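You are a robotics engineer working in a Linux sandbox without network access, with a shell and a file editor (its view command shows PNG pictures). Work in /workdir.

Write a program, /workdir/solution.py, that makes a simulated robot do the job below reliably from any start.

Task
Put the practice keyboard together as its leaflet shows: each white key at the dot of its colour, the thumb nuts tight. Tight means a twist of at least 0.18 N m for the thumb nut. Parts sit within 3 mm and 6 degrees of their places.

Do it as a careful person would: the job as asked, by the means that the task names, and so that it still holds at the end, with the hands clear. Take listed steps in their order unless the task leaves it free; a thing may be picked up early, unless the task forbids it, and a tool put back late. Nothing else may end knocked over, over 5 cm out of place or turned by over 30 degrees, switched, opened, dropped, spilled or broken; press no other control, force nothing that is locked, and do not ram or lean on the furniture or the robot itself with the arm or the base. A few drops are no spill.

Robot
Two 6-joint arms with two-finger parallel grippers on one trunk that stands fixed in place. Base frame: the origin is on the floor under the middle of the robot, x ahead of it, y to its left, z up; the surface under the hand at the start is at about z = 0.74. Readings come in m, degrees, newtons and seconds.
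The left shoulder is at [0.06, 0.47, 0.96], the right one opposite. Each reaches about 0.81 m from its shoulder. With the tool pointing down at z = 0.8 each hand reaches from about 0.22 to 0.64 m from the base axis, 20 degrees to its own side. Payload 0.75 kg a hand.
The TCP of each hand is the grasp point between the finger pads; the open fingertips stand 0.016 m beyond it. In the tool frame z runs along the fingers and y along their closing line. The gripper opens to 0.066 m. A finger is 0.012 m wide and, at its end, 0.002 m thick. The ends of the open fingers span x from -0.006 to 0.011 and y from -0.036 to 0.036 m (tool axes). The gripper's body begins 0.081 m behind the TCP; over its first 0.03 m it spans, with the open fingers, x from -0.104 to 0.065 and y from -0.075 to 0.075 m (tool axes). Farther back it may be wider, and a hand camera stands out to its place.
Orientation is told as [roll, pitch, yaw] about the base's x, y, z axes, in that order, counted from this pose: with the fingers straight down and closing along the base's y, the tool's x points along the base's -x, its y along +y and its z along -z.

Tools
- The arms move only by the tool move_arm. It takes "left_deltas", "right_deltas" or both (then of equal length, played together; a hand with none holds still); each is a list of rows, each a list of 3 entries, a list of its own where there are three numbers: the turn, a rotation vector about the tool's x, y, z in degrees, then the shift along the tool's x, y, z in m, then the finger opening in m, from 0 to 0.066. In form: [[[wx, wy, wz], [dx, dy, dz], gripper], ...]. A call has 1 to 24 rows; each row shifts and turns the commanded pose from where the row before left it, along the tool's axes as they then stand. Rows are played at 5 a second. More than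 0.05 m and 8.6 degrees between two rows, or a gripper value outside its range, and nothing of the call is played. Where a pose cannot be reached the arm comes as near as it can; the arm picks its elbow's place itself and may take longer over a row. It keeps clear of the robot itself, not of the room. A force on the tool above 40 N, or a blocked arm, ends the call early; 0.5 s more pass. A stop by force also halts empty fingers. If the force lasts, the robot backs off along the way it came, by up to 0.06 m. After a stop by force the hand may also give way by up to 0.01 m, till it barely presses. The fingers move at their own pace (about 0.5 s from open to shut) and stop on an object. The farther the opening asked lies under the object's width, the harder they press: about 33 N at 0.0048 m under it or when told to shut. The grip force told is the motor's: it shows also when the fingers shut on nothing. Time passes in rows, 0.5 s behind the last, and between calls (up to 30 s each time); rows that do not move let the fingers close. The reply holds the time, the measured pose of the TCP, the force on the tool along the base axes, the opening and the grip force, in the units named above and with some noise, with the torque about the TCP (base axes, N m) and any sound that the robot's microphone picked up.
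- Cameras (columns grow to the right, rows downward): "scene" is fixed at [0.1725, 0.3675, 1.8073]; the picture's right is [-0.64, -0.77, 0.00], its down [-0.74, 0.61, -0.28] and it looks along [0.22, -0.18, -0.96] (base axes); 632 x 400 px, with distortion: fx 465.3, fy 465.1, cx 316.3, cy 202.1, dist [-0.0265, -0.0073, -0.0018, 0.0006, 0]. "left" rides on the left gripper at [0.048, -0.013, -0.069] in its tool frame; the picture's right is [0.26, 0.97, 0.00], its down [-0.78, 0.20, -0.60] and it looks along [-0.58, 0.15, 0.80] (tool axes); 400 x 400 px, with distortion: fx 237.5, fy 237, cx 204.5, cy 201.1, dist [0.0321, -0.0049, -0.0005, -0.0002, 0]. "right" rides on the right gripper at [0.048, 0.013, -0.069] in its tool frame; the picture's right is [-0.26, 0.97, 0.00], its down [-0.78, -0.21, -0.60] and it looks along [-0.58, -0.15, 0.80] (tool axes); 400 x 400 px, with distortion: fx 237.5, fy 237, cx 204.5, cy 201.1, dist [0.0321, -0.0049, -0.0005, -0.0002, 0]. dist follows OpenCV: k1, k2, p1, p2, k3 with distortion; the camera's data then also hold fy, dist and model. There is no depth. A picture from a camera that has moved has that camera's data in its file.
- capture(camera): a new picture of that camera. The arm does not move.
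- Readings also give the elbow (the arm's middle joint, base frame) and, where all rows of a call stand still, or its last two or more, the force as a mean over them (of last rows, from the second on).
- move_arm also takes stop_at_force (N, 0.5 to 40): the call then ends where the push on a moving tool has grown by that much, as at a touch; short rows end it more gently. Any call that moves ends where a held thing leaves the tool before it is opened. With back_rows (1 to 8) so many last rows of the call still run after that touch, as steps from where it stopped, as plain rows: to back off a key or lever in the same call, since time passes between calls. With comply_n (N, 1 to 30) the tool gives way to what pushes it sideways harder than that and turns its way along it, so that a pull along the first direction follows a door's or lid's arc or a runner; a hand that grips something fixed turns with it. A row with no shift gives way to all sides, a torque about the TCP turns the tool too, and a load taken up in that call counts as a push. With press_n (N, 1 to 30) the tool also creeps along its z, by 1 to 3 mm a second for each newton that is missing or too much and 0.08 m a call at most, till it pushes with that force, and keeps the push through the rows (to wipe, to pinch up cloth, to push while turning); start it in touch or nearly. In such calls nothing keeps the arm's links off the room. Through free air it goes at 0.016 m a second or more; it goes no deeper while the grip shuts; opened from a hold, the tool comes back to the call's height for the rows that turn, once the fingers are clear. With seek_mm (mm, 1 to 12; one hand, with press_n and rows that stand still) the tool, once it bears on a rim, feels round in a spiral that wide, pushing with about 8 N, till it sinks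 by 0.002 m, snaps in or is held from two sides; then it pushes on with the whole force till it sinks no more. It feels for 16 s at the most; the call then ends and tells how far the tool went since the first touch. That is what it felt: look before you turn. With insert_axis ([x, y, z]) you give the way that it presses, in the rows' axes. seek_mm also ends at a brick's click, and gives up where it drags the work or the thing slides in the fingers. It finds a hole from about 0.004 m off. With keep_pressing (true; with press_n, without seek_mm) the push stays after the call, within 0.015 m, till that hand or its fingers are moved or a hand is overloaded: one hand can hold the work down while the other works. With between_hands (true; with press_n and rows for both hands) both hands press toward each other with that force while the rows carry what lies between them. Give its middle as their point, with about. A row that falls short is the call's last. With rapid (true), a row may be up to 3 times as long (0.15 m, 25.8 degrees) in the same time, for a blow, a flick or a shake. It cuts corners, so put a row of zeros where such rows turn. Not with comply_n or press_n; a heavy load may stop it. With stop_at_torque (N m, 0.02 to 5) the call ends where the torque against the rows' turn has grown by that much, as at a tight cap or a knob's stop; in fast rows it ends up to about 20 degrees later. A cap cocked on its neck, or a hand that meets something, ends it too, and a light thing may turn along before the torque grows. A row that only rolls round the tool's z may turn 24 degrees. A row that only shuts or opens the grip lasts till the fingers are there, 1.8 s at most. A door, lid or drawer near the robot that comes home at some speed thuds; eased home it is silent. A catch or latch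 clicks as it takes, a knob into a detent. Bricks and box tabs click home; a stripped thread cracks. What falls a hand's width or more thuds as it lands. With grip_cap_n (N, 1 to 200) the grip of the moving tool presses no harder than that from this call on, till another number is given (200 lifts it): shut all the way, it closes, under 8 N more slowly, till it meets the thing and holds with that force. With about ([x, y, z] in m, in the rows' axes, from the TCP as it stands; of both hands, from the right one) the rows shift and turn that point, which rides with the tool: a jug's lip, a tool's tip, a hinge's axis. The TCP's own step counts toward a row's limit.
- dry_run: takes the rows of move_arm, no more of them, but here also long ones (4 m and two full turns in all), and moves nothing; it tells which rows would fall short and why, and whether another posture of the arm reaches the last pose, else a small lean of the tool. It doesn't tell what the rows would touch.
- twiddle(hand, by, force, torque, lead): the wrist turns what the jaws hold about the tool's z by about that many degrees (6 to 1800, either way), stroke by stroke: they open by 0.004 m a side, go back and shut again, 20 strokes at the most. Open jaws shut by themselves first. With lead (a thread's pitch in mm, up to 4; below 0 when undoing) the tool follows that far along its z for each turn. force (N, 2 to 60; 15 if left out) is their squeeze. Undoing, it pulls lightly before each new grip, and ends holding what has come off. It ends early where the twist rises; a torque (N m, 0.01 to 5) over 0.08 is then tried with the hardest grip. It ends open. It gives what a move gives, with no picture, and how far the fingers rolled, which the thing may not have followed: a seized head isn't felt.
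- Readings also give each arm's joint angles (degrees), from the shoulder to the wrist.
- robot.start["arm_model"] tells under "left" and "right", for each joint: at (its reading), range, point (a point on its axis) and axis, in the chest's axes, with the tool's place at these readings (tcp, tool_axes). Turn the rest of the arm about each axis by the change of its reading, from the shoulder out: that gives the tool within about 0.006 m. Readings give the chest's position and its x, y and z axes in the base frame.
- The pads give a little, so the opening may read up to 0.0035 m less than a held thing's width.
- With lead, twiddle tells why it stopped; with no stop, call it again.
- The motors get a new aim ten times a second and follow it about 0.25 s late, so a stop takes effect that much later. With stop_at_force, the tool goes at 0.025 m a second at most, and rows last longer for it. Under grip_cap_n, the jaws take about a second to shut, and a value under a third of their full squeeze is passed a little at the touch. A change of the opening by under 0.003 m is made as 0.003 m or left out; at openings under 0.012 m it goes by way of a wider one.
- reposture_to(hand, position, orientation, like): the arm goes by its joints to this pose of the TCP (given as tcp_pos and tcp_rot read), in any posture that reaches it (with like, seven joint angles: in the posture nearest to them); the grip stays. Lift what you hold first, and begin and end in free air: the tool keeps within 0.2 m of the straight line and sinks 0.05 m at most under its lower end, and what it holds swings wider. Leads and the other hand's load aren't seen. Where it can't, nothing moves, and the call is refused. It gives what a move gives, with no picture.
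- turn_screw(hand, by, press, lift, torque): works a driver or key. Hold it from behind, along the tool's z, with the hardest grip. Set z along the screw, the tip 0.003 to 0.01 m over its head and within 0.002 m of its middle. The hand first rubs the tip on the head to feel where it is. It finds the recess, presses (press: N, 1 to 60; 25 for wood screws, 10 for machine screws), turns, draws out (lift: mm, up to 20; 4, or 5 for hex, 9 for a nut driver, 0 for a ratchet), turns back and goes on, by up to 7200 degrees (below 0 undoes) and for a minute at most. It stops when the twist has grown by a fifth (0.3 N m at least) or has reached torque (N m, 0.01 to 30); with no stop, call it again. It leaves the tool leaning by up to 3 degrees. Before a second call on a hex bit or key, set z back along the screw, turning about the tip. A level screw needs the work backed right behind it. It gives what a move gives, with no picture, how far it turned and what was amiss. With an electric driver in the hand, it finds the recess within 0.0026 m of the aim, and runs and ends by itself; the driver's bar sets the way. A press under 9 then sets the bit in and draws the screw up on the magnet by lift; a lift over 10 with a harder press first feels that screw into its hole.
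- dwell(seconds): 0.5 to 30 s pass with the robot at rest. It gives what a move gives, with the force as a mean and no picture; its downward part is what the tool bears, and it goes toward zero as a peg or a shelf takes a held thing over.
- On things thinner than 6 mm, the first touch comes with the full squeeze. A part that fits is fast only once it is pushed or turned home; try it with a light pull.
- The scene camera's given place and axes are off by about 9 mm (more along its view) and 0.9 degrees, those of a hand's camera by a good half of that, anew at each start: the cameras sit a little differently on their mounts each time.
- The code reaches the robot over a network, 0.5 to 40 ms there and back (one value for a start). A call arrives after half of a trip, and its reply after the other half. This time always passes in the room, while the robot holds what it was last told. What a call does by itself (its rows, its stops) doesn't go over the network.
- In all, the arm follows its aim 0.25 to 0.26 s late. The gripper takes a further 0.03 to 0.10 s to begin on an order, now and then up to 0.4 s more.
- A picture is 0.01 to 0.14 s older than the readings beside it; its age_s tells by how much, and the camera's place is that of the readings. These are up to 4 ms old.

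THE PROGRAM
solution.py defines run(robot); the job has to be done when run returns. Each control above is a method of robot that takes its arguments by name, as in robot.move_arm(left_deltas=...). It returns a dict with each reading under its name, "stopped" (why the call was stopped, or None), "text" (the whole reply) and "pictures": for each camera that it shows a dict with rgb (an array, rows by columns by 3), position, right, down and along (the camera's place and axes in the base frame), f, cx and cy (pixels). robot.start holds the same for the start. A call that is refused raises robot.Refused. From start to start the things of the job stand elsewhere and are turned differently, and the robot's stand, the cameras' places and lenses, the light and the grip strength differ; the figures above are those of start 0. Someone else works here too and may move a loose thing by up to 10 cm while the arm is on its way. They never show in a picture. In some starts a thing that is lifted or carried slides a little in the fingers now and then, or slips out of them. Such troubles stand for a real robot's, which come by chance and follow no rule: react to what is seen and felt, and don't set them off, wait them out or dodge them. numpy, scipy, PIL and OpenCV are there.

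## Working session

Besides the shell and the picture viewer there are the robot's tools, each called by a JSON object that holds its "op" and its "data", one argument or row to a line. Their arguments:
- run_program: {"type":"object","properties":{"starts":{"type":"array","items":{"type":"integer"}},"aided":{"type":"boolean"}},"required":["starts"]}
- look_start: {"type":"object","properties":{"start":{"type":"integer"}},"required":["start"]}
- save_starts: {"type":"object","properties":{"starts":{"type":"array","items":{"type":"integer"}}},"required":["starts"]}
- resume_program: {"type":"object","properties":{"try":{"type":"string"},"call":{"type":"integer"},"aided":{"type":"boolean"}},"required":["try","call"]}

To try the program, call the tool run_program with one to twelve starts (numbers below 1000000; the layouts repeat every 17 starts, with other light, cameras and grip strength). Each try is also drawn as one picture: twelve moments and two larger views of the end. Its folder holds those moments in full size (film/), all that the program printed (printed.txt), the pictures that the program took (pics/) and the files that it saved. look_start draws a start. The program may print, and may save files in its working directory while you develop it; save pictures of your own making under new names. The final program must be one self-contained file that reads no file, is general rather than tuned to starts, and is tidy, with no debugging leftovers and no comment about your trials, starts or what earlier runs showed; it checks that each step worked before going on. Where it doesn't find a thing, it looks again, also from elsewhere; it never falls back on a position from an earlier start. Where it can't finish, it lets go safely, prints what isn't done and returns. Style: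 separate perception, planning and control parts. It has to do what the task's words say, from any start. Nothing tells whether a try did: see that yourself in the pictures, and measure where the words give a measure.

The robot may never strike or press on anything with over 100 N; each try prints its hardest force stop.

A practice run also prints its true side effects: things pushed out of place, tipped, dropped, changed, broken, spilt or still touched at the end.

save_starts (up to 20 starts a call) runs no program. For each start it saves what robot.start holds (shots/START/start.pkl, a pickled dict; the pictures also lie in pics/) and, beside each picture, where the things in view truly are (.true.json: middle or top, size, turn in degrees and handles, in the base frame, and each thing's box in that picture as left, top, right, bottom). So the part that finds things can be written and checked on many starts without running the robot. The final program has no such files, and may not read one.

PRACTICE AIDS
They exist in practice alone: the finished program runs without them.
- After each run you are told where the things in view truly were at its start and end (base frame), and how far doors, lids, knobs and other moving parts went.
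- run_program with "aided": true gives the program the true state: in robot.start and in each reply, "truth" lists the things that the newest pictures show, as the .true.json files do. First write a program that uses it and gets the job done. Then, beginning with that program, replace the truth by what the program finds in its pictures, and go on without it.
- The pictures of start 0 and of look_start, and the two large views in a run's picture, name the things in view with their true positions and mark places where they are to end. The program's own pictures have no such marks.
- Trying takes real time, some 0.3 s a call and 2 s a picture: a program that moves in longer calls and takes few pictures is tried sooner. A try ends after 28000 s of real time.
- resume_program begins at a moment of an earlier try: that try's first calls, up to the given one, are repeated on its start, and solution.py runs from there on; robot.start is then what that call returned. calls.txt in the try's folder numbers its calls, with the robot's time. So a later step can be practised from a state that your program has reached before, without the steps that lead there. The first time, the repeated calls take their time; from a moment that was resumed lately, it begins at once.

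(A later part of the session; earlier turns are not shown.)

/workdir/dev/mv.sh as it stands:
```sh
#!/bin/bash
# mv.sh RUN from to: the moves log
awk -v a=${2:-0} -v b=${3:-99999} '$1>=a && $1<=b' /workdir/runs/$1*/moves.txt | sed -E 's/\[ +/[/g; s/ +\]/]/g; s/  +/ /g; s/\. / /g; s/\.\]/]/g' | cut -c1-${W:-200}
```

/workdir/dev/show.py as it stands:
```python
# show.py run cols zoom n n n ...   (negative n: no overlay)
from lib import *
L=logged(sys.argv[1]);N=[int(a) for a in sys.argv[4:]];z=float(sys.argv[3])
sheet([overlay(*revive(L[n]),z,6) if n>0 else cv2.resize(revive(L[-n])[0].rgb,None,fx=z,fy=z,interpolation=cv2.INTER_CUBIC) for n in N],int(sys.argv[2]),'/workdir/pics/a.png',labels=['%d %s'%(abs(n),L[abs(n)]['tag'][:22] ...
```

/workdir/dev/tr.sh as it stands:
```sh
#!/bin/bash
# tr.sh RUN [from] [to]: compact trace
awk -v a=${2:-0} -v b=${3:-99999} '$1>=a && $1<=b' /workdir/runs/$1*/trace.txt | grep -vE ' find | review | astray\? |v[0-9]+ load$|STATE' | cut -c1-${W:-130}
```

View /workdir/pics/a.png

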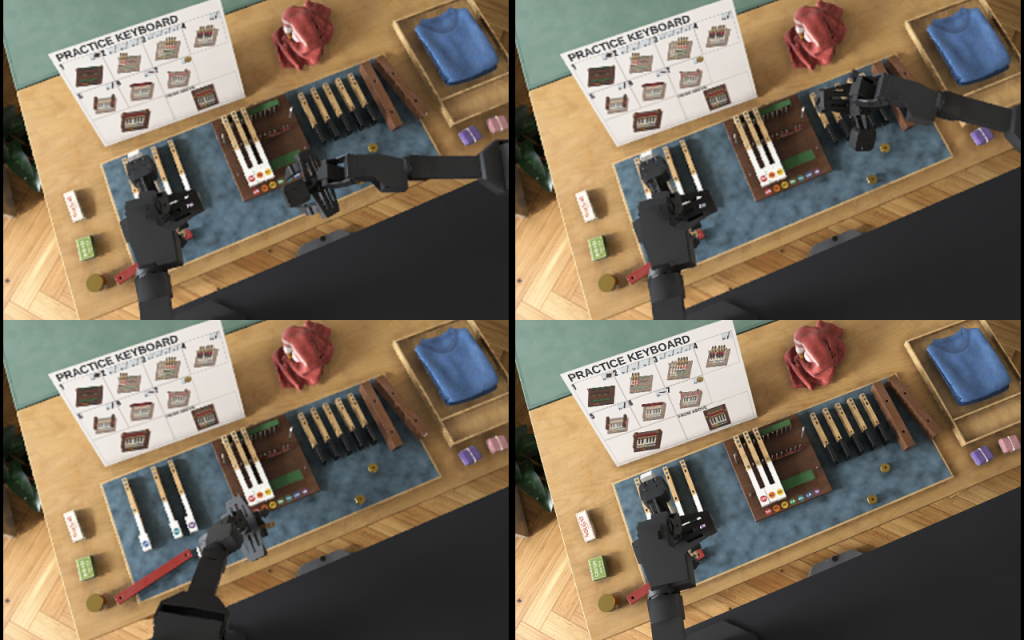

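```bash
cd /workdir
W=135 dev/tr.sh 028_start28 100 150 | grep -vE 'step|load'; echo ...;  W=135 dev/tr.sh 028_start28 238 360 | grep -vE ' v[0-9]+ (check_place|find_missing)'; grep -E ' (find|review) mi' runs/028_start28/trace.txt | cut -c1-130
```

```text
102 229s   holes [[0.8, 2.8, 2.2], [0.8, 3.6, 7.8]] [0.6, -1.8, 2.8]
110 236s   holes [[1.7, -2.6, -0.9], [1.5, -2.4, 8.9]] [-3.3, 2.1, 7.4]
112 237s   holes [[-0.0, -0.6, 3.9], [-0.0, -1.1, 11.0]] [-0.9, 0.3, -4.7]
121 250s   holes [[-0.3, 0.3, -6.5], [-0.3, 0.3, -1.2]] [-4.0, 4.4, 1.3]
124 257s   holes [[0.2, 0.6, -16.5], [0.2, 1.3, -10.4]] [-3.7, 2.5, 1.8]
126 259s release 0.5 [-0.6 -0.4  0.7]
131 266s v26 seated 0.68 (0.3 1.4 7.1 | 3.1 -4.1 0.7)
139 280s v27 seated 0.58 (0.6 1.1 7.2 | 2.8 -4.1 1.5)
147 293s v28 seated 0.69 (0.6 1.1 7.0 | 2.7 -4.0 1.6)
147 293s HITCH fit the do is not in its seat
150 298s v29 check_bed True (433.2 40.2 748.5 | 0.0 0.0 0.1)
...
241 434s v62 seated 0.67 (-0.2 -0.2 0.0 | -1.7 0.2 -0.5)
241 434s STEP mi mi left False True 1.0 (112.0 11.5 9.0 | 90.0 0.0 0.0)
244 442s v63 part mi 0.49 [-0.4  0.2 -1.7]
244 442s HITCH fit the mi is not where it was
247 450s v64 check_bed True (432.2 41.6 748.5 | 0.0 -0.0 0.0)
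253 462s STEP mi mi left True False 1.0 (73.2 0.0 22.5 | 180.0 -24.0 -0.0)
256 479s v68 part mi 0.48 [-0.4  2.2 -0.3]
256 479s HITCH fit the mi is not where it was
259 488s v69 check_bed True (433.0 39.4 748.5 | 0.0 -0.0 -0.0)
271 534s STEP mi mi left True False 1.4 (79.0 0.0 23.0 | 180.0 0.0 -0.0)
273 546s v76 part mi 0.22 [-2.1 -1.9  0.1]
273 546s HITCH fit the mi is not where it was
276 554s v77 check_bed True (432.4 41.5 748.5 | 0.0 -0.0 -0.0)
282 566s STEP mi mi left True False 1.8 (70.9 0.0 21.4 | 180.0 -35.0 -0.0)
285 584s v81 part mi 0.16 [1.1 0.2 0.5]
285 584s HITCH fit the mi is not where it was
288 590s v82 check_bed True (433.3 39.8 748.5 | 0.0 0.0 -0.1)
359 820s END real 1203 cpu 368
156 306s review mi 1.0
253 462s review mi 0.36
265 499s review mi 0.43
282 566s review mi 0.2
294 599s review mi 0.17
```

```bash
cd /workdir && python3 dev/show.py 028_start28 3 1 -26 63 -63 65 66 68 && cat src/45_find.py
```

```text
# ======================================================================
# Perception: finding the kit's things in pictures
# ======================================================================

# Patches (material, span in x, span in y) by which each kind of thing shows from above; "-" marks an absent material.
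MARKS = {
    "bed": [[("felt", (-70, -50), (-76, 76)), ("felt", (97, 109), (-76, 76)), ("walnut", (-38, 0), (-90, 90)),
             ("walnut", (-96, -82), (-100, 100)), ("walnut", (-74, -58), (91, 104)),
             ("walnut", (-74, -58), (-104, -91)), ("-walnut", (-150, -134), (-100, 100))]],
    "key": [[("white", (70, 101), (-3, 3)), ("white", (30, 70), (-3, 3)), ("maple", (109, 140), (-3, 3)),
             ("maple", (140, 188), (-3, 3)), ("-white", (58, 100), (12, 15)), ("-white", (58, 100), (-15, -12))],
            [("white", (28, 40), (-4, 4)), ("white", (3, 28), (-4, 4)), ("maple", (50, 120), (-3, 3)),
             ("maple", (120, 205), (-3, 3)), ("-white", (5, 40), (17, 21)), ("-white", (5, 40), (-21, -17))]],
    "sharp": [[("black", (32, 52), (-3, 3)), ("black", (6, 32), (-3, 3)), ("maple", (64, 95), (-3, 3)),
               ("maple", (95, 150), (-3, 3)), ("-white", (-20, -5), (-3, 3))]],
    "cheek": [[("walnut", (70, 140), (-9, 9)), ("walnut", (3, 70), (-9, 9)), ("walnut", (140, 207), (-9, 9)),
               ("-walnut", (-24, -12), (-9, 9)), ("-walnut", (222, 234), (-9, 9))]],
    "rail": [[("red", (74, 148), (-8, 8)), ("red", (3, 74), (-8, 8)), ("red", (148, 219), (-8, 8)),
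              ("-red", (3, 219), (21, 25)), ("-red", (3, 219), (-25, -21))]],
    "nut": [[("brass", (-8, 8), (-8, 8)), ("-white", (-16, 16), (-16, 16)), ("-brass", (20, 26), (-16, 16)),
             ("-brass", (-26, -20), (-16, 16))]],
}
SURFACES = ("anything", "mat", "walnut", "maple", "white", "black", "felt", "red", "brass")
LIKELY, SURE = 0.52, 0.68


def surface_odds(view):
    """For each pixel, how likely it shows each of SURFACES."""
    tints = tint(cv2.GaussianBlur(view.rgb * view.gain, (0, 0), 0.8))
    odds = [(1 + tint_misfit(tints, np.array(material), np.array(0.15)) / 8) ** -5.5 / float(TINT_SPREAD[material].prod())
            for material in map(MATERIAL.get, SURFACES)]
    return np.stack(odds, 2) / sum(odds)[:, :, None]


class TopView:
    """Pictures laid on a level plane: for each of SURFACES, how likely each cell shows it."""

    CELL, CORNER, CELLS = 2.0, np.array([120.0, -720.0]), (330, 760)

    def __init__(self, views, height, known=()):
        self.height = height
        cells = np.indices(self.CELLS).transpose(1, 2, 0) * self.CELL + self.CORNER
        points = np.dstack([cells, np.full(self.CELLS, height)])
        total, self.seen = np.zeros(self.CELLS + (len(SURFACES),), np.float32), np.zeros(self.CELLS, np.float32)
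        for view in views:
            free = view.free.copy()
            for part in known:
                for low, high in zip(part.shape.low, part.shape.high):
                    view.blank(free, apply(part.pose, list(itertools.product(*zip(low, high)))), 1)
            pixels = view.project(points).astype(np.float32)
            steepness = np.maximum(unit(view.pose[:3, 3] - points)[..., 2] - 0.3, 0)
            weight = (cv2.remap(free, pixels, None, cv2.INTER_NEAREST) * steepness ** 8).astype(np.float32)
            total += weight[..., None] * cv2.remap(surface_odds(view), pixels, None, cv2.INTER_NEAREST)
            self.seen += weight
        self.odds = dict(zip(SURFACES, (total / (self.seen[..., None] + 1e-12)).transpose(2, 0, 1).copy()))
        self.seen = self.seen > 1e-10

    def read(self, layer, places):
        cells = ((places - self.CORNER) / self.CELL).astype(np.float32)
        return cv2.remap(layer, cells[..., 1], cells[..., 0], cv2.INTER_LINEAR)

    def match(self, marks, count, prior=lambda places: np.ones(len(places))):
        """The level frames at which these marks fit best, with their scores."""
        material, x, y = marks[0]
        anchor = np.array([sum(x), sum(y), 0]) / 2
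        reach = np.mean([min(x[0] for _, x, _ in marks), max(x[1] for _, x, _ in marks)])
        strength = cv2.blur(self.odds[material], (3, 3))
        seeds = np.argwhere((strength > 0.35) & (np.indices(self.CELLS).sum(0) % 2 == 0)) * self.CELL + self.CORNER
        seeds = seeds[prior(seeds) > 0]
        layers = {name: np.where(self.seen, self.odds[name.strip("-")], np.float32(0.25)) for name, _, _ in marks}
        found = []
        for angle in np.arange(0, 360, 4) * DEG:
            turn = turn_z(angle) @ shift(*-anchor)
            places = seeds[::1 + len(seeds) // 8000]
            score = prior(places + apply(turn, (reach, 0, 0))[:2]) ** len(marks)
            places, score = places[score > 0], score[score > 0]
            for name, x, y in marks[::-1]:
                if len(places):
                    probes = apply(turn, box_skin((x, y, (0, 0)), 3 + max(x[1] - x[0], y[1] - y[0]) / 12))[:, :2]
                    share = self.read(layers[name], places[:, None] + probes).mean(1)
                    share = 1 - share if name[0] == "-" else share
                    places, score = places[share > 0.15], (score * share)[share > 0.15]
            found += [(score[k] ** (1 / len(marks)), shift(*places[k]) @ turn) for k in np.argsort(-score)[:300]]
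        best = []
        found.sort(key=lambda entry: -entry[0])
        while found and len(best) < count and found[0][0] > 0.4:
            best.append(found[0])
            apart = inverse(found[0][1] @ shift(*anchor)) @ np.array([frame for _, frame in found]) @ shift(*anchor)
            same = (np.abs(apart[:, 0, 3]) < 45) & (np.abs(apart[:, 1, 3]) < 11) & (apart[:, 0, 0] > 0.9)
            same |= np.hypot(apart[:, 0, 3], apart[:, 1, 3]) < 13
            found = [entry for entry, drop in zip(found, same) if not drop]
        return best


def pooled(supports):
    count = sum(support.count for support in supports)
    return Support(sum(support.share * support.count for support in supports) / max(count, 1), count)


def lock(view, bodies, doubt, attempts):
    """Sets a view's place by known bodies, from up to `doubt` mm off. Returns whether that worked."""
    start, jitter = view.pose, np.random.default_rng(0)
    focus = start @ shift(z=np.clip(np.linalg.norm(bodies[0].middle - start[:3, 3]), 120, 280))
    for attempt in range(attempts):
        freedom = Freedom([view], focus, [2 * doubt] * 3 + [doubt / 2] * 3)
        freedom.move(jitter.normal(size=6) * freedom.spread / 4 * min(attempt, 1))
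        reaches = [reach for reach in (20, 10, 5, 3) if reach <= 2 * doubt]
        support = pooled(fit_edges([view], bodies, [freedom], reaches=reaches, spacing=8).values())
        if support.count > 130 and support.share > 0.7:
            return True
        view.pose = start
        if support.count < 100:
            break
    return False


def find_bed(view, level):
    """The bed as a roughly placed view shows it, with the view's place set to suit; None if it doesn't show it."""
    for _, frame in TopView([view], level + BED_TOP).match(MARKS["bed"][0], 2):
        bed = Part("bed", shift(z=level) @ frame)
        if lock(view, [bed], 12, 5):
            return bed
    return None


def calibrate(views, landmarks, reach=3):
    """Fits the arms' errors, and the places of things that lie flat, to views that are locked on those things."""
    outlines = [Edges(view, landmarks, [], reach, 9) for view in views]
    freedoms = [Calibration(kinematics, views) for kinematics in {view.kinematics for view in views}]
    freedoms += [resting([part], 30, 5, lift=0.05, tilt=0.005) for part in landmarks]
    freedoms += [Freedom(landmarks, np.eye(4), (1e-3, 1e-3, 2, 1e-4, 1e-4, 1e-4))]
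    for width in np.array([0.5, 0.5, 0.3, 0.2]) * reach:
        improve([edges for edges in outlines if len(edges.body)], freedoms + [slack(view, 0.7, 0.2) for view in views], width)


def colour_excess(views, bed):
    """By what factor each colour channel shows the bed's felt and wood too strongly."""
    excess = []
    for material, x, z in (("felt", (-68, -52), 19.5), ("walnut", (-30, -14), BED_TOP)):
        points = apply(bed.pose, box_skin((x, (-76, 76), (z, z)), 8))
        tints = [tint(view.colours(view.project(points)[None]))[0, view.shows(view.project(points))] for view in views]
        excess.append(np.median(np.vstack(tints + [LOOKS[material][:3]]), 0) - LOOKS[material][:3])
    _, red, blue = np.mean(excess, 0)
    return np.exp(excess[0][0] + np.array([red, 0, blue]) - (red + blue) / 3)


def colour_agreement(views, part, others):
    """How well the pictures' colours suit a part at its pose, from 0 to 1. Each of its materials counts alike."""
    shape, ring = part.shape, np.array([(math.cos(k * np.pi / 4), math.sin(k * np.pi / 4)) for k in range(8)])
    probes = []
    for low, high, material in zip(shape.low, shape.high, shape.material):
        across = 0.5 + ring * (0.1 if material == MATERIAL["hole"] else 0.38)
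        probes += [low + (high - low) * (*place, z) for place in across for z in (0, 0.5, 1)]
    scores, materials = [], []
    for view in views:
        pixels = view.project(apply(part.pose, probes))
        _, shade, body, solid, _, material = first_hits(view, [part] + list(others), pixels)
        misfit = tint_misfit(tint(view.colours(pixels[None])[0]), material, shade)
        keep = view.shows(pixels) & (body == 0) & (solid == np.arange(len(probes)) // 24)
        scores.append(1 / (1 + (misfit[keep] / 7) ** 2))
        materials.append(material[keep])
    scores, materials = np.concatenate(scores), np.concatenate(materials)
    return np.mean([scores[materials == k].mean() for k in set(materials)] or [0.0])


def lying(shape, quarters):
    """A part's pose over the level frame on which it lies, rolled about its length by so many quarter turns."""
    roll = turn_x(quarters * np.pi / 2) @ shift(z=-shape.high[0, 2] / 2)
    return shift(z=-apply(roll, shape.corners)[:, 2].min()) @ roll


def end_for_end(shape):
    return shift(shape.middle[0]) @ turn_z(np.pi) @ shift(-shape.middle[0])


def clearest_views(views, part, count, least=0.12):
    """The views that show most of a part, and most steeply."""
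    spine = apply(part.pose, part.shape.middle + np.linspace(-0.55, 0.55, 12)[:, None] * (part.shape.size[0], 0, 0))
    merits = [(view.shows(view.project(spine)) * unit(view.pose[:3, 3] - spine)[:, 2] ** 2).mean() for view in views]
    return [views[k] for k in np.argsort(merits)[::-1][:count] if merits[k] > least]


def rate(views, part, others, reaches, freedom):
    """Fits a part to pictures, and rates from 0 to 1 how well it then explains them."""
    places = [view.pose for view in views]
    near = [other for other in others if np.linalg.norm(other.middle - part.middle) < 190]
    freedoms = [freedom] + [Freedom([view], view.pose, (0.7, 0.7, 0.7, 0.15, 0.15, 0.15)) for view in views]
    support = fit_edges(views, [part], freedoms, near, reaches, spacing=3 if part.kind == "nut" else 6)[part]
    rating = support.share * support.count / (support.count + 4) * math.sqrt(colour_agreement(views, part, near))
    for view, place in zip(views, places):
        view.pose = place
    return rating * (1.0 if part.pose[2, 2] > 0.8 else 0.9)


def identify(views, names, frame, others):
    """Which of these like things lies at a level frame, and how: flat, on another of its sides or propped up. (rating, part)"""
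    sample = Part("re" if names[0] in NOTES and len(names) > 1 else names[0], frame)
    views, rated, middle = clearest_views(views, sample, 3), [(0.0, None)], shift(*sample.shape.middle)
    sides = {"nut": (2,), "cheek": (1,), "rail": (1,)}.get(sample.kind, (1, -1, 2))
    level = [shift(y=aside) for aside in (0, 4, -4)] + [lying(sample.shape, quarters) for quarters in sides]
    propped = [shift(z=4) @ middle @ turn_x(roll * DEG) @ inverse(middle) for roll in (0, 18, -18)]
    for start, flat in [(start, True) for start in level] + [(start, False) for start in propped] if views else ():
        part = Part(sample.name, frame @ start)
        if rate(views, part, others, (9, 5), resting([part], 15, 6, *((1.5, 0.1) if flat else (9, 4)))) < 0.25:
            continue
        turns = [np.eye(4)] + [end_for_end(part.shape)] * (part.kind == "cheek")
        variants = [Part(name, part.pose @ turn) for name in names for turn in turns]
        variants.sort(key=lambda variant: -colour_agreement(views, variant, []))
        for variant in variants[:3 if quarter_turns(start) else 1]:
            if flat:
                lowered = Part(variant.name, shift(z=frame[2, 3] - variant.lowest) @ variant.pose)
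                rated.append((rate(views, lowered, others, (5, 3), resting([lowered], 8, 4)), lowered))
            freedom = resting([variant], 8, 4, *((3, 0.6) if flat else (6, 3)))
            rated.append((rate(views, variant, others, (5, 3), freedom) - 0.04, variant))
        if max(rating for rating, _ in rated) > SURE:
            break
    return max(rated, key=lambda entry: entry[0])


def overlap(part, other):
    """Whether two things would fill the same room."""
    spine = part.shape.middle * (1, 0, 0.7) + np.linspace(-0.45, 0.45, 20)[:, None] * (part.shape.size[0], 0, 0)
    return (other.shape.gaps(apply(inverse(other.pose) @ part.pose, spine)) < 1.5).mean() > 0.2


def find_parts(views, bench, lift=0.0):
    """Adds to the bench those of its missing parts that the views show, lying `lift` over the mat or the table."""
    top = TopView(views, bench.level + lift + 16, [] if lift else bench.things) if bench.missing() else None
    for kind in ("key", "sharp", "cheek", "rail", "nut"):
        def wanted():
            return [name for name in bench.missing() if Part(name).kind == kind]

        matches = [match for marks in MARKS[kind] if wanted() for match in top.match(marks, 2 * len(wanted()) + 3, bench.on_offer)]
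        doubtful = []
        for _, frame in sorted(matches, key=lambda match: -match[0]):
            if wanted():
                frame = shift(z=bench.floor(Part(wanted()[0], frame).middle) + lift) @ frame
                if not any(overlap(Part(wanted()[0], frame), other) for other in bench.things):
                    rating, part = identify(views, list(dict.fromkeys(wanted())), frame, bench.things)
                    trace("find", kind, round(_, 2), round(rating, 2), part and part.name, part and brief(part.pose @ shift(*part.shape.middle)))
                    if rating > SURE:
                        bench.admit(part)
                    elif rating > LIKELY:
                        doubtful.append((rating, part))
        for _, part in sorted(doubtful, key=lambda entry: -entry[0]):
            bench.admit(part)


def review(views, bench):
    """Brings the loose parts up to date: checks those that the views should show, and looks for those that are gone."""
    doubtful = []
    for part in list(bench.loose):
        clear = clearest_views(views, part, 2, least=0.4)
        rating = rate(clear, part, bench.apart_from(part), (7, 3), resting([part], 4, 2, lift=1, tilt=0.2)) if clear else 1.0
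        trace("review", part.name, round(rating, 2))
        if rating < SURE:
            bench.loose.remove(part)
            doubtful += [part] * int(rating > LIKELY)
    find_parts(views, bench)
    for part in doubtful:
        bench.admit(part)
    for lift in (10, 30, 50):
        find_parts(views, bench, lift)


def likely_slides(view, things):
    """The slides over the table by which these things, moving together, would best explain a view's colours."""
    pixels = np.indices((32, 32)).reshape(2, -1).T / 32 * view.free.shape[::-1]
    distance, shade, *_, material = first_hits(view, things, pixels)
    surface = np.array([SURFACES.index(name) if name in SURFACES else 0 for name in LOOKS])[material]
    keep = (surface > 0) & (shade < 0.5)
    points = view.pose[:3, 3] + view.rays(pixels)[keep] * distance[keep, None]
    odds, middle, found = surface_odds(view), shift(*things[0].middle), []
    offsets = box_skin(((-126, 126), (-126, 126), (0, 0)), 7)
    for angle in range(-35, 36, 5):
        turn = middle @ turn_z(angle * DEG) @ inverse(middle)
        spots = view.project(apply(turn, points) + offsets[:, None])
        shown = view.shows(spots)
        u, v = np.rint(spots).astype(int).transpose(2, 0, 1) * shown
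        scores = np.where(shown, odds[v, u, surface[keep]], 0.35).sum(1)
        found.append((scores.max(), shift(*offsets[scores.argmax()]) @ turn))
    return [slide for _, slide in sorted(found, key=lambda entry: -entry[0])[:3]]


def follow_bed(view, bench):
    """Puts the bed, with all that is fitted on it, where a view shows it. Returns whether the view does."""
    things, told = [bench.bed] + bench.fitted, view.pose
    for slide in likely_slides(view, things) + [np.eye(4)]:
        view.pose = inverse(slide) @ told
        locked = lock(view, things, 10, 4)
        seen, view.pose = told @ inverse(view.pose) @ bench.bed.pose, told
        if locked:
            slide = shift(*seen[:2, 3], bench.level) @ turn_z(heading(seen)) @ inverse(bench.bed.pose)
            for thing in things:
                thing.pose = rigid(slide @ thing.pose)
            fit_edges([view], things, [slack(view), resting(things, 5, 2, 1e-3, 1e-4)], spacing=7)
            return True
    return False


def misfit(part, seat):
    """How far a part's middle is from where it would be in a seat. The play of a hole along the part counts less."""
    middle = shift(*part.shape.middle)
    return np.linalg.norm((inverse(seat @ middle) @ part.pose @ middle)[:3, 3] * (0.6, 1, 1))
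```

View /workdir/pics/a.png

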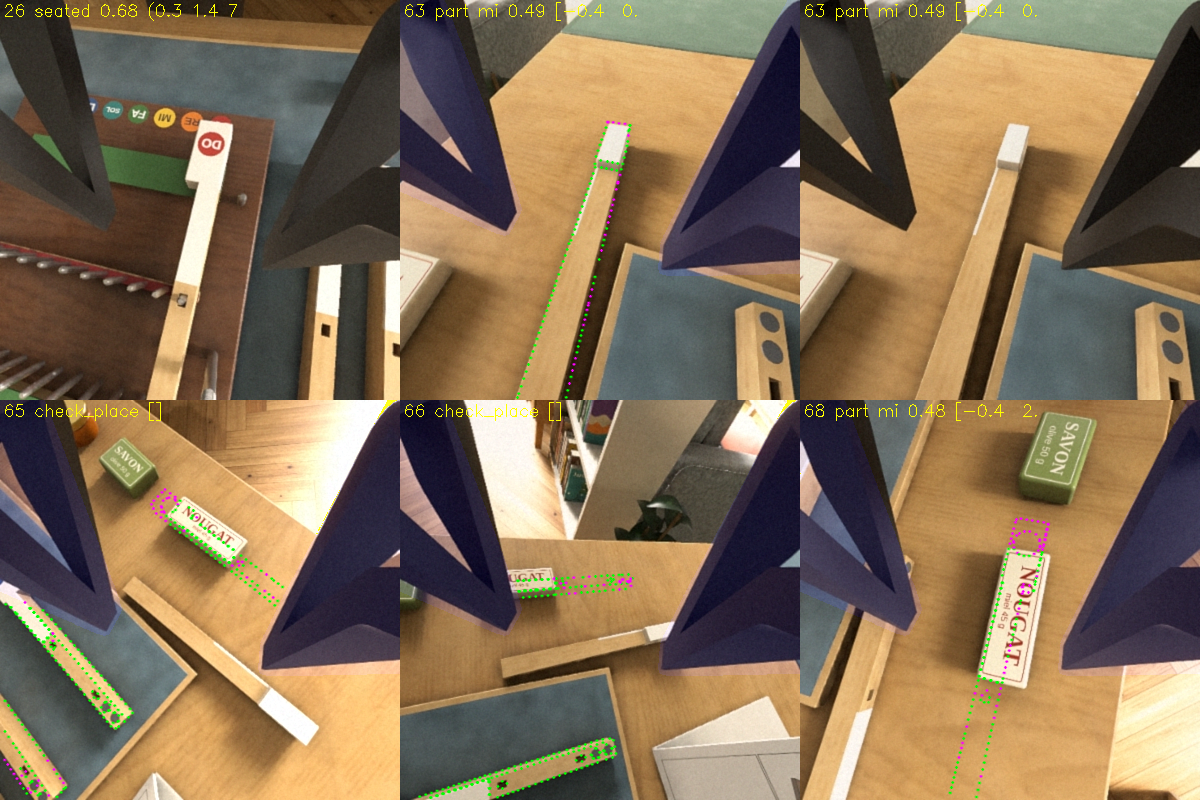

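```bash
cd /workdir
dev/mv.sh 028_start28 132 138 | sed -E 's/q \[.*miss/miss/'; dev/mv.sh 028_start19 354 368 | sed -E 's/q \[.*miss/miss/'; cat src/40_fit.py
```

```text
133 l 4 True miss [1.3 -1.5 2.9] [-1.5, 1.5, 3.3] [0.21, 0.03, 0.03] 0.0
134 l 8 T True miss [-0 -0.1 0] [-3.1, 2.8, 3.0] [0.12, 0.01, 0.04] 0.0
135 l 8 T True miss [-0.7 0.5 0.2] [-1.4, 1.1, 4.1] [0.11, 0.06, 0.04] 0.0
136 l 8 T True miss [-2.1 1.9 -3.7] [-4.2, 4.2, 8.9] [-0.01, 0.08, 0.06] 0.0
137 l 5 True miss [0.8 0.3 0] [-0.6, 0.3, -5.2] [-0.17, -0.15, -0.12] 0.0
355 l 5 True miss [1.1 -0.5 6.1] [-4.9, 6.5, 2.7] [0.03, 0.11, 0.03] 0.0
356 l 8 T True miss [1.6 -0.3 -0.6] [-3.9, 4.0, 4.9] [0.08, 0.1, 0.1] 0.0
357 l 8 T True miss [0.1 1 -4.3] [3.7, -7.1, 7.5] [0.17, 0.16, 0.13] 0.0
358 l 8 T True miss [-1.1 1.7 -8.3] [5.1, -7.6, 10.4] [0.17, 0.09, 0.13] 0.0
359 l 5 True miss [0.8 -1.1 -0.2] [-0.8, 2.6, -5.1] [-0.14, -0.19, -0.09] 0.0
363 l 5 True miss [1.1 0.4 0.5] [-2.6, 2.5, 2.9] [0.07, 0.13, 0.09] 0.0
364 l 8 T True miss [-0.3 1.2 -0.1] [-5.6, 6.7, 3.8] [0.01, 0.01, 0.03] 0.0
365 l 8 T True miss [-0.9 1.6 -4] [-4.0, 5.0, 5.7] [-0.04, 0.0, -0.03] 0.0
366 l 8 T True miss [-2.4 2.2 -8.3] [-1.1, -0.1, 6.2] [-0.02, 0.03, 0.03] 0.0
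367 l 5 True miss [-0.6 0.4 -1.2] [-0.3, 0.2, -5.0] [-0.14, -0.12, -0.09] 0.0
# ======================================================================
# Perception: fitting known shapes to the edges in a picture
# ======================================================================

TINT_MEAN = np.array([look[:3] for look in LOOKS.values()])
TINT_SPREAD = np.array([look[3:] for look in LOOKS.values()])


def tint(rgb):
    """Log brightness, red over green and blue over green."""
    logs = np.log(rgb + np.float32(8))
    red, green, blue = logs[..., 0], logs[..., 1], logs[..., 2]
    return np.stack([(red + green + blue) / 3, red - green, blue - green], -1)


def expected_tint(material, shade):
    """The mean and the spread of a material's tint; shade runs from 0 (facing up) to 1 (facing sideways)."""
    shade = shade[..., None] * (1, 0, 0)
    darker = np.where(material == MATERIAL["walnut"], 0.25, 0.7)[..., None]
    return TINT_MEAN[material] - darker * shade, TINT_SPREAD[material] + 0.15 * shade


def tint_misfit(tints, material, shade):
    """How far tints are from a material's, in squared spreads. Glare and over-exposure wash a colour out."""
    mean, spread = (np.float32(value) for value in expected_tint(material, shade))
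    excess = tints[..., :1] - mean[..., :1]
    chroma = tints[..., 1:] - mean[..., 1:] * np.exp(-np.maximum(excess, 0))
    return (excess[..., 0] / spread[..., 0]) ** 2 + ((chroma / spread[..., 1:]) ** 2).sum(-1)


class View:
    """One picture, the place of its camera and the pixels that the fingers leave free."""

    def __init__(self, picture, kinematics, joints, gain):
        self.rgb, self.gain = np.ascontiguousarray(picture["rgb"], np.uint8), gain
        self.kinematics, self.joints = kinematics, joints
        self.focal = np.array([picture["f"], picture.get("fy", picture["f"])], float)
        self.centre = np.array([picture["cx"], picture["cy"]], float)
        self.distortion = np.array(picture.get("dist", np.zeros(5)), float)
        self.pose = kinematics.camera(joints)
        self.free = np.ones(self.rgb.shape[:2], np.uint8)

    @staticmethod
    def told_pose(picture):
        axes = np.column_stack([picture["right"], picture["down"], picture["along"]])
        return pose(Rotation.from_matrix(axes).as_matrix(), 1000 * np.asarray(picture["position"]))

    def project(self, points):
        local = apply(inverse(self.pose), points)
        depth = np.maximum(local[..., 2], 1e-3 + np.hypot(local[..., 0], local[..., 1]) / 6)
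        x, y = local[..., 0] / depth, local[..., 1] / depth
        k1, k2, p1, p2, _ = self.distortion
        r2 = np.minimum(x * x + y * y, 2.0)
        gain = 1 + k1 * r2 + k2 * r2 * r2
        bent = [x * gain + 2 * p1 * x * y + p2 * (r2 + 2 * x * x), y * gain + p1 * (r2 + 2 * y * y) + 2 * p2 * x * y]
        return np.stack(bent, -1) * self.focal + self.centre

    def rays(self, pixels):
        flat = (np.asarray(pixels, float).reshape(-1, 1, 2) - self.centre) / self.focal
        flat = cv2.undistortPoints(flat, np.eye(3), self.distortion)[:, 0]
        return unit(np.c_[flat, np.ones(len(flat))]) @ self.pose[:3, :3].T

    def shows(self, pixels):
        height, width = self.free.shape
        u, v = np.rint(pixels[..., 0]).astype(int), np.rint(pixels[..., 1]).astype(int)
        inside = (u > 1) & (v > 1) & (u < width - 2) & (v < height - 2)
        return inside & (self.free[np.clip(v, 0, height - 1), np.clip(u, 0, width - 1)] > 0)

    def colours(self, pixels):
        """Colours at a two-dimensional array of pixel places."""
        found = cv2.remap(self.rgb, pixels.astype(np.float32), None, cv2.INTER_LINEAR, borderMode=cv2.BORDER_REPLICATE)
        return found * self.gain

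    def blank(self, mask, points, border):
        """Clears, in a mask of this picture, whatever the hull of these points covers."""
        points = points[apply(inverse(self.pose), points)[:, 2] > 1]
        if len(points) > 2:
            hull = cv2.convexHull(np.rint(self.project(points)).astype(np.int32))
            cv2.fillConvexPoly(mask, hull, 0)
            cv2.polylines(mask, [hull], True, 0, 2 * border + 1)

    def hide_fingers(self, opening, border=4):
        tool = self.pose @ inverse(self.kinematics.mount)
        self.free[:] = 1
        for side, span in itertools.product((-1, 1), ((15, 0), (0, -48), (-48, -80))):
            corners = np.array([c for z in np.linspace(*span, 16) for c in itertools.product(*finger_slice(z, opening, side))])
            inner = np.abs(corners[:, 1]) < opening / 2 + 2
            corners[:, 1] += side * inner * np.maximum(5 - corners[:, 2], 0) * np.where(corners[:, 0] > 0, 0.13, 0.04)
            self.blank(self.free, apply(tool, corners), border)

    def finger_colour(self):
        """The grey fingers' colour, relative to its green: the camera's colour cast."""
        self.hide_fingers(WIDE_OPEN, 0)
        inside = cv2.erode(1 - self.free, np.ones((15, 15), np.uint8)) > 0
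        colours = cv2.blur(self.rgb.astype(np.float32), (5, 5))[inside] + 0.5
        colours = colours[colours[:, 1] <= np.percentile(colours[:, 1], 75)]
        return np.median(colours / colours[:, 1:2], 0)


def first_hits(view, bodies, pixels):
    """What should be seen at these pixels: distance, shade, body (-1 for none), solid, face and material."""
    rays = view.rays(pixels)
    distance, shade = np.full(len(rays), np.inf), np.zeros(len(rays))
    found = np.tile([-1, -1, -1, MATERIAL["anything"]], (len(rays), 1))
    for index, body in enumerate(bodies):
        reach, solid, face = body.shape.cast(apply(inverse(body.pose), view.pose[:3, 3]), rays @ body.pose[:3, :3])
        nearer = reach < distance
        if nearer.any():
            solid, face = solid[nearer], face[nearer]
            distance[nearer], shade[nearer] = reach[nearer], 1 - np.abs(body.pose[2, face])
            found[nearer] = np.c_[np.full(len(solid), index), solid, face, body.shape.material[solid]]
    return (distance, shade, *found.T)


class Edges:
    """The outline points of some bodies that a view should show, and the colour steps found near each."""

    def __init__(self, view, bodies, others, reach, spacing=5.0):
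        self.view, self.bodies = view, bodies
        columns = zip(*(self._outline(index, spacing) for index in range(len(bodies))))
        self.body, self.solid, self.line, self.local, self.pixel, self.normal = map(np.concatenate, columns)
        self.offset = self.merit = np.zeros((0, 1))
        if len(self.body):
            self._keep_visible(bodies + others)
        if len(self.body):
            self._find_steps(reach)
            # The points of one straight edge err together, so a long edge counts little more than a short one.
            bearing = np.int64(np.arctan2(*self.normal.T) % (2 * np.pi) / (np.pi / 2))
            _, edge, length = np.unique(np.c_[self.body, self.line, bearing] @ (10 ** 6, 5, 1), False, True, True)
            self.weight = 1.5 / (1 + length[edge] / 4)

    def _outline(self, index, spacing):
        body, view = self.bodies[index], self.view
        shape, eye = body.shape, apply(inverse(body.pose), view.pose[:3, 3])
        local, limb = shape.edge_point.copy(), shape.edge_radius != 0
        local[limb] += shape.edge_radius[limb, None] * unit(np.cross(shape.edge_step[limb], local[limb] - eye))
        pixel = view.project(apply(body.pose, local))
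        along = view.project(apply(body.pose, local + 0.1 * shape.edge_step)) - pixel
        stride = np.clip(np.rint(0.1 * spacing / (np.linalg.norm(along, axis=1) + 1e-6)), 1, 99).astype(int)
        keep = view.shows(pixel) & (shape.edge_rank % stride == 0)
        normal = unit(along[keep]) @ np.array([[0.0, 1.0], [-1.0, 0.0]])
        return np.full(keep.sum(), index), shape.edge_solid[keep], shape.edge_line[keep], local[keep], pixel[keep], normal

    def points(self):
        frames = np.array([body.pose for body in self.bodies])[self.body]
        return np.einsum("nij,nj->ni", frames[:, :3, :3], self.local) + frames[:, :3, 3]

    def _keep_visible(self, bodies):
        depth = np.linalg.norm(self.points() - self.view.pose[:3, 3], axis=1)
        probes = np.concatenate([self.pixel - 0.8 * self.normal, self.pixel + 0.8 * self.normal])
        hits = first_hits(self.view, bodies, probes)
        distance, shade, body, solid, face, material = (column.reshape(2, -1) for column in hits)
        close = np.abs(distance - depth) < 0.6 + 0.012 * depth
        own = (body == self.body) & (solid == self.solid)
        hidden = (distance < depth) & ~close & ~own
        distinct = (material[0] != material[1]) | ((face[0] != face[1]) & ~np.isin(material[0], SHINY))
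        inside = body == self.body
        keep = (own & (close | ~inside[::-1])).any(0) & ~hidden.any(0) & distinct
        # A crease right beside the silhouette can't be told from it.
        crease = np.flatnonzero(keep & inside.all(0) & (face[0] != face[1]))
        if len(crease):
            probes = np.concatenate([self.pixel[crease] + k * self.normal[crease] for k in (-3.5, 3.5)])
            keep[crease] = (first_hits(self.view, self.bodies, probes)[2].reshape(2, -1) == self.body[crease]).all(0)
        self.sides, self.shades = material.T, shade.T
        for name in ("body", "solid", "line", "local", "pixel", "normal", "sides", "shades"):
            setattr(self, name, getattr(self, name)[keep])

    def _find_steps(self, reach, count=4):
        """Keeps the likeliest colour steps across each outline point: their offsets and how well they fit."""
        offsets = np.arange(-reach - 2, reach + 2.1, 0.5)
        line = self.pixel[:, None] + offsets[:, None] * self.normal[:, None]
        along = self.normal[:, None, ::-1] * (1, -1)
        profile = sum(self.view.colours(line + k * along) for k in (-1.2, 0, 1.2)) / 3
        slope = np.linalg.norm(profile[:, 5:-1] + profile[:, 4:-2] - profile[:, 2:-4] - profile[:, 1:-5], axis=2)
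        before, here, after = slope[:, :-2], slope[:, 1:-1], slope[:, 2:]
        peak = (here > before) & (here >= after) & self.view.shows(line[:, 4:-4])
        place = offsets[4:-4] + 0.25 * (after - before) / np.maximum(2 * here - before - after, 1e-6)
        tints = tint(profile)
        first, second = tints[:, 1:-7], tints[:, 7:-1]
        mean, spread = expected_tint(self.sides[:, :, None], self.shades[:, :, None])
        spread = spread + (0.15, 0.04, 0.05)
        blur = 0.25 * np.abs(second - first)
        misfit = (((first - mean[:, 0]) / (spread[:, 0] + blur)) ** 2
                  + ((second - mean[:, 1]) / (spread[:, 1] + blur)) ** 2).sum(2)
        wanted = mean[:, 1] - mean[:, 0]
        leeway = 0.6 * np.hypot(spread[:, 0], spread[:, 1]) + 0.2 * np.abs(wanted)
        misfit += (((second - first - 0.8 * wanted) / leeway) ** 2).sum(2)
        merit = peak * here ** 2 / (here ** 2 + 14.0 ** 2) / (1 + (misfit / 9) ** 3)
        best = np.argsort(-merit, axis=1)[:, :count]
        self.offset, self.merit = np.take_along_axis(place, best, 1), np.take_along_axis(merit, best, 1)
        self.offset[self.merit == 0] = 0

    def gaps(self, width):
        """How far each point is from the steps near it, and the belief that one of them is its own."""
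        moved = ((self.view.project(self.points()) - self.pixel) * self.normal).sum(1)
        gap = self.offset - moved[:, None]
        weight = self.merit * np.exp(-0.5 * (gap / width) ** 2)
        total = weight.sum(1)
        return (weight * gap).sum(1) / (total + 1e-12), total / (total + 0.08)

    def gradients(self):
        """The change of each point's offset in pixels per millimetre that it moves."""
        local = apply(inverse(self.view.pose), self.points())
        flat = self.normal * self.view.focal / local[:, 2:]
        return np.c_[flat, -(flat * local[:, :2]).sum(1) / local[:, 2]] @ self.view.pose[:3, :3].T


class Freedom:
    """Lets things (bodies or views) move together, by about `spread` (mm, degrees) along a frame's axes."""

    def __init__(self, members, frame, spread):
        self.members, self.frame = members, frame.copy()
        self.spread = np.array(spread, float) * (1, 1, 1, DEG, DEG, DEG)
        self.moved, self.doubt = np.zeros(6), self.spread.copy()

    def slopes(self, edges, points, gradients):
        sign = np.array([(body in self.members) - (edges.view in self.members) for body in edges.bodies])[edges.body]
        if not sign.any():
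            return None
        pull = gradients @ self.frame[:3, :3] * sign[:, None]
        return np.c_[pull, np.cross(apply(inverse(self.frame), points), pull)]

    def move(self, twist):
        self.moved += twist
        motion = self.frame @ from_twist(twist) @ inverse(self.frame)
        for member in self.members:
            member.pose = rigid(motion @ member.pose)


def slack(view, distance=1.2, angle=0.35):
    """The freedom of a hand's camera to be a little off the place that its arm's joints give."""
    freedom = Freedom([view], view.kinematics.camera(view.joints), [distance] * 3 + [angle] * 3)
    freedom.moved = to_twist(inverse(freedom.frame) @ view.pose)
    return freedom


def resting(parts, distance, angle, lift=0.3, tilt=0.15):
    """The freedom of things to slide on what they lie on, and to sit a little higher or askew."""
    first = parts[0]
    frame = shift(*first.middle) @ turn_z(heading(first.pose))
    length, width, _ = first.shape.size
    return Freedom(parts, frame, (distance, distance, lift, tilt * min(2.5, length / width), tilt, angle))


def in_hand(part, tool, looseness):
    """The freedom of a part to slide and swivel between the pads, which keep it in their middle and square to them."""
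    pad = tool @ shift(PAD_MIDDLE, 0, 10)
    freedom = Freedom([part], pad, (looseness, 0.8, looseness, 0.4, 2.5 * looseness, 0.7))
    held = inverse(pad) @ part.pose
    across = held[:3, np.abs(held[1, :3]).argmax()]
    across = across * np.sign(across[1])
    if across[1] > 0.99:
        middle = apply(held, (0, 0, part.shape.high[0, 2] / 2))
        freedom.moved[1::2] = middle @ across, across[2], -across[0]
    return freedom


class Calibration:
    """The freedom of an arm's errors, which move all of its views."""

    def __init__(self, kinematics, views):
        self.kinematics, self.spread, self.moved = kinematics, kinematics.ERROR_SPREAD, kinematics.errors
        self.effects = {view: self._effects(view.joints) for view in views if view.kinematics is kinematics}

    def _effects(self, joints):
        back, columns = inverse(self.kinematics.camera(joints)), []
        for nudge in 0.01 * np.eye(len(self.spread)):
            self.kinematics.errors += nudge
            columns.append(to_twist(back @ self.kinematics.camera(joints)) / 0.01)
            self.kinematics.errors -= nudge
        return np.column_stack(columns)

    def slopes(self, edges, points, gradients):
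        if edges.view not in self.effects:
            return None
        return slack(edges.view).slopes(edges, points, gradients) @ self.effects[edges.view]

    def move(self, step):
        offsets = {view: inverse(self.kinematics.camera(view.joints)) @ view.pose for view in self.effects}
        self.kinematics.errors += step
        for view, offset in offsets.items():
            view.pose = rigid(self.kinematics.camera(view.joints) @ offset)


def improve(outlines, freedoms, width):
    """One Gauss-Newton step of all freedoms toward the colour steps."""
    stiffness = 1 / np.concatenate([freedom.spread for freedom in freedoms]) ** 2
    columns = np.split(np.arange(len(stiffness)), np.cumsum([len(freedom.spread) for freedom in freedoms])[:-1])
    matrix, pull = np.diag(stiffness), -stiffness * np.concatenate([freedom.moved for freedom in freedoms])
    for edges in outlines:
        gap, belief = edges.gaps(width)
        points, gradients = edges.points(), edges.gradients()
        blocks = [(own, freedom.slopes(edges, points, gradients)) for own, freedom in zip(columns, freedoms)]
        blocks = [block for block in blocks if block[1] is not None]
        if blocks:
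            used, slopes = (np.hstack(column) for column in zip(*blocks))
            weighted = slopes.T * (belief * edges.weight / (1.5 * width) ** 2)
            matrix[np.ix_(used, used)] += weighted @ slopes
            pull[used] += weighted @ gap
    doubt = np.linalg.inv(matrix)
    for own, freedom in zip(columns, freedoms):
        freedom.move(doubt[own] @ pull)
        freedom.doubt = np.sqrt(doubt[own, own])


Support = collections.namedtuple("Support", "share count")


def fit_edges(views, bodies, freedoms, others=(), reaches=(8, 3), spacing=5.0):
    """Moves things so that their outlines meet the pictures' edges; `others` only hide what is behind them.

    Returns for each body the share of its visible outline that was found, and that outline's number of points.
    """
    outlines = []
    for reach in reaches:
        outlines = [Edges(view, list(bodies), list(others), reach, spacing) for view in views]
        outlines = [edges for edges in outlines if len(edges.body)]
        if outlines and freedoms:
            for width in np.geomspace(reach / 2, max(0.6, reach / 8), 5):
                improve(outlines, freedoms, width)
    counts, found = np.zeros(len(bodies), int), np.zeros(len(bodies))
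    for edges in outlines:
        counts += np.bincount(edges.body, minlength=len(bodies))
        found += np.bincount(edges.body, edges.gaps(0.7)[1], len(bodies))
    return {body: Support(found[k] / max(counts[k], 1), counts[k]) for k, body in enumerate(bodies)}
```

```bash
cd /workdir && f(){ W=${4:-115} dev/tr.sh 028_start$1 $2 $3 | grep -vE '   step|check_place|find_missing'; echo ...; }; f 24 100 108; f 24 148 154; dev/mv.sh 028_start24 150 154| sed -E 's/\] \[.*//'; f 24 172 245 | grep -vE ' load [a-z]| bed 0'
```

```text
101 182s v12 part re 0.77 [-0.1  1.4 -0.1]
107 190s gripped 11.9 [-1.1  0.5  0.2] 29.8
108 192s   ! move_arm stopped in row 6 (left hand): the held thing left the tool; the commanded pose is now the mea
108 192s HITCH fit the re has slipped
...
151 249s v27 seated 0.66 (0.6 0.1 0.8 | 2.8 0.1 0.2)
151 249s STEP mi mi left True False 1.1 (70.9 0.0 21.4 | 180.0 -35.0 -0.0)
153 254s v28 part mi 0.84 [-0.  -1.  -0.9]
154 255s   ! move_arm None left hand out of reach, approached as far as the arm can: row 5 (row 5: the arm can't ta
154 255s HITCH fit the fingers do not get down to the mi
...
152 l 16 True q [-5 23 119 17 4 157] dq [0 0.7 0.19 1.45 -0.86 -1.46] err [-0.68 1.07 -0.66 -5.72 0.15 4.8] miss [-0.7 6.7 5.9
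154 l 3 False q [-4 26 120 14 0 162] dq [0.08 0.51 0.12 19.65 -0.02 -19.51] err [0.26 0.1 -0.17 -74.13 -1.21 73.81] miss [-0.4 2.7 0.3
177 292s   holes [[1.4, 1.6, 3.5], [1.4, 1.7, 9.1]] [0.7, -1.8, 2.3]
183 296s   holes [[-0.4, -1.2, 4.6], [-0.4, -1.4, 10.9]] [2.4, -1.7, -4.5]
189 301s   holes [[-0.4, 1.7, -0.6], [-0.4, 1.9, 5.4]] [-6.4, 9.3, 1.1]
195 306s   holes [[-0.1, -0.6, 8.8], [-0.1, -0.8, 15.5]] [5.9, -9.9, -5.0]
201 311s   holes [[0.2, -0.3, 7.7], [0.2, -0.1, 13.2]] [7.7, -10.3, -4.6]
208 322s   holes [[-1.2, -0.5, -6.2], [-1.2, -1.0, -0.2]] [-0.1, -0.9, 3.3]
211 328s   holes [[-0.8, -0.7, -16.3], [-0.8, -0.4, -9.2]] [-4.4, 5.1, 5.7]
213 330s   holes [[1.3, -0.8, -17.3], [1.3, -0.6, -11.2]] [-5.9, 8.6, 6.3]
215 336s   holes [[1.3, -0.3, -17.1], [1.3, -0.4, -10.6]] [-8.1, 10.1, 7.0]
217 337s   holes [[1.3, -0.3, -17.0], [1.3, -0.4, -10.4]] [-1.0, 0.6, 10.2]
219 342s   holes [[0.6, -0.3, -16.6], [0.6, -0.4, -10.0]] [-4.4, 8.6, 6.9]
221 344s   holes [[1.4, -0.1, -17.0], [1.4, -0.3, -10.3]] [-3.2, 4.6, 8.4]
223 350s   holes [[1.4, -0.2, -17.5], [1.4, -0.2, -10.1]] [-4.2, 7.1, 6.4]
225 351s   holes [[1.3, -0.5, -17.8], [1.3, -0.4, -10.8]] [-6.9, 9.1, 6.5]
227 356s   holes [[1.3, -0.7, -18.1], [1.3, -0.7, -11.6]] [-8.8, 10.3, 7.1]
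229 358s   holes [[1.3, -0.5, -17.6], [1.3, -0.4, -11.7]] [-4.7, 7.3, 6.6]
231 363s   holes [[1.3, -0.7, -17.2], [1.3, -0.9, -10.8]] [7.3, -11.0, -3.0]
233 365s   holes [[1.4, -0.7, -17.5], [1.4, -0.4, -10.9]] [1.0, -1.4, 8.1]
235 370s   holes [[-0.6, -0.3, -16.0], [-0.6, -0.3, -9.7]] [9.3, -11.5, -4.4]
237 372s   holes [[-0.3, -0.3, -16.8], [-0.3, -0.3, -9.0]] [-4.9, 6.5, 6.0]
239 377s   holes [[1.1, -0.3, -17.4], [1.1, -0.4, -10.9]] [8.8, -11.0, -4.2]
241 378s   holes [[1.4, -0.3, -17.8], [1.4, -0.3, -10.9]] [-1.7, 1.9, 9.5]
243 384s   holes [[-0.1, -0.1, -17.2], [-0.1, -0.3, -10.4]] [-3.2, 7.1, 6.5]
245 385s   holes [[1.2, -0.1, -17.4], [1.2, -0.4, -11.3]] [-5.8, 7.9, 5.6]
245 385s HITCH fit the mi binds on its pin
...
```

```bash
cd /workdir
grep -E '^(16[0-9]|17[0-7]|21[1-5]) .*(STEP| load |v[0-9]+ bed|gripped)' runs/028_start24/trace.txt | cut -c1-120; dev/mv.sh 028_start24 209 216 | sed -E 's/dq.*err/err/'; grep -E '^(211|213|217) .*v[0-9]+ bed' runs/028_start24/trace.txt | awk '{print substr($3,2)}' | xargs -I{} echo -n "{} -{} " > /tmp/n; python3 dev/show.py 028_start24 2 1.5 $(cat /tmp/n | cut -d' ' -f3-4)
```

```text
165 274s STEP mi mi left True False 1.2 (120.9 0.0 21.4 | 180.0 -35.0 -0.0)
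171 284s gripped 12.200000000000001 [-0.9  0.6 -0.2] 30.1
173 285s load mi 0.92 (-0.0 -0.2 -0.1 | 0.4 -0.3 -0.6) 12.200000000000001
175 290s load mi 0.89 (-0.7 0.2 0.7 | 0.0 1.0 -0.2) 11.9
175 290s v36 bed 0.85 588 all 0.85 588 load 0.83 272 [ 0.8 -0.1 -0.1 -0.4  0.4 -0.1]
177 292s load mi 0.89 (0.3 -0.1 -0.3 | -0.0 -0.4 0.1) 11.9
177 292s v38 bed 0.82 702 all 0.82 702 load 0.82 270 [ 0.7  0.1  0.3 -0.3  0.4 -0.1]
211 328s load mi 0.88 (-0.4 0.1 0.4 | -0.0 0.7 0.2) 11.9
211 328s v50 bed 0.80 613 all 0.80 613 load 0.79 268 [-1.2  0.3  0.7 -0.3  1.   0.3]
213 330s load mi 0.87 (-0.1 -0.0 0.1 | 0.1 0.2 0.1) 11.9
213 330s v52 bed 0.78 596 all 0.78 596 load 0.78 268 [-0.7  0.3  0.6 -0.3  0.8  0.2]
215 336s load mi 0.88 (0.2 -0.1 -0.2 | -0.0 -0.3 0.3) 11.9
215 336s v54 bed 0.80 605 all 0.80 605 load 0.78 264 [-0.8  0.5  0.6 -0.2  0.9  0.3]
209 l 2 T True q [-54 45 76 37 40 110] err [-0.16 0 0.08 0.05 0.16 -0.29] miss [1.4 0.2 0.5] [-1.3, 2.0, -3.5] [-0.2, -0.08, -0.1] 11.9
210 l 22 T True q [-54 46 76 39 40 108] err [-0.19 0.02 0.04 0.34 0.11 -0.27] miss [1.1 0.7 0.1] [-4.4, 5.1, 5.7] [0.09, 0.07, 0.05] 11.9
212 l 3 T True q [-53 46 75 38 40 109] err [-0.1 -0.12 -0.33 0.38 0.37 -0.37] miss [-1 1.1 -3.3] [-5.9, 8.6, 6.3] [-0.21, -0.02, -0.13] 11.9
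214 l 23 T True q [-54 46 75 39 39 108] err [-0.09 -0.24 -0.18 0.53 0.32 -0.53] miss [-1.2 0.6 -3.9] [-8.1, 10.1, 7.0] [-0.26, -0.09, -0.21] 11.9
216 l 3 T True q [-54 46 75 39 39 108] err [-0.01 -0.37 0.04 0.45 -0.03 -0.16] miss [-1.2 0.7 -4.2] [-1.0, 0.6, 10.2] [-0.05, 0.16, -0.03] 11.9
```

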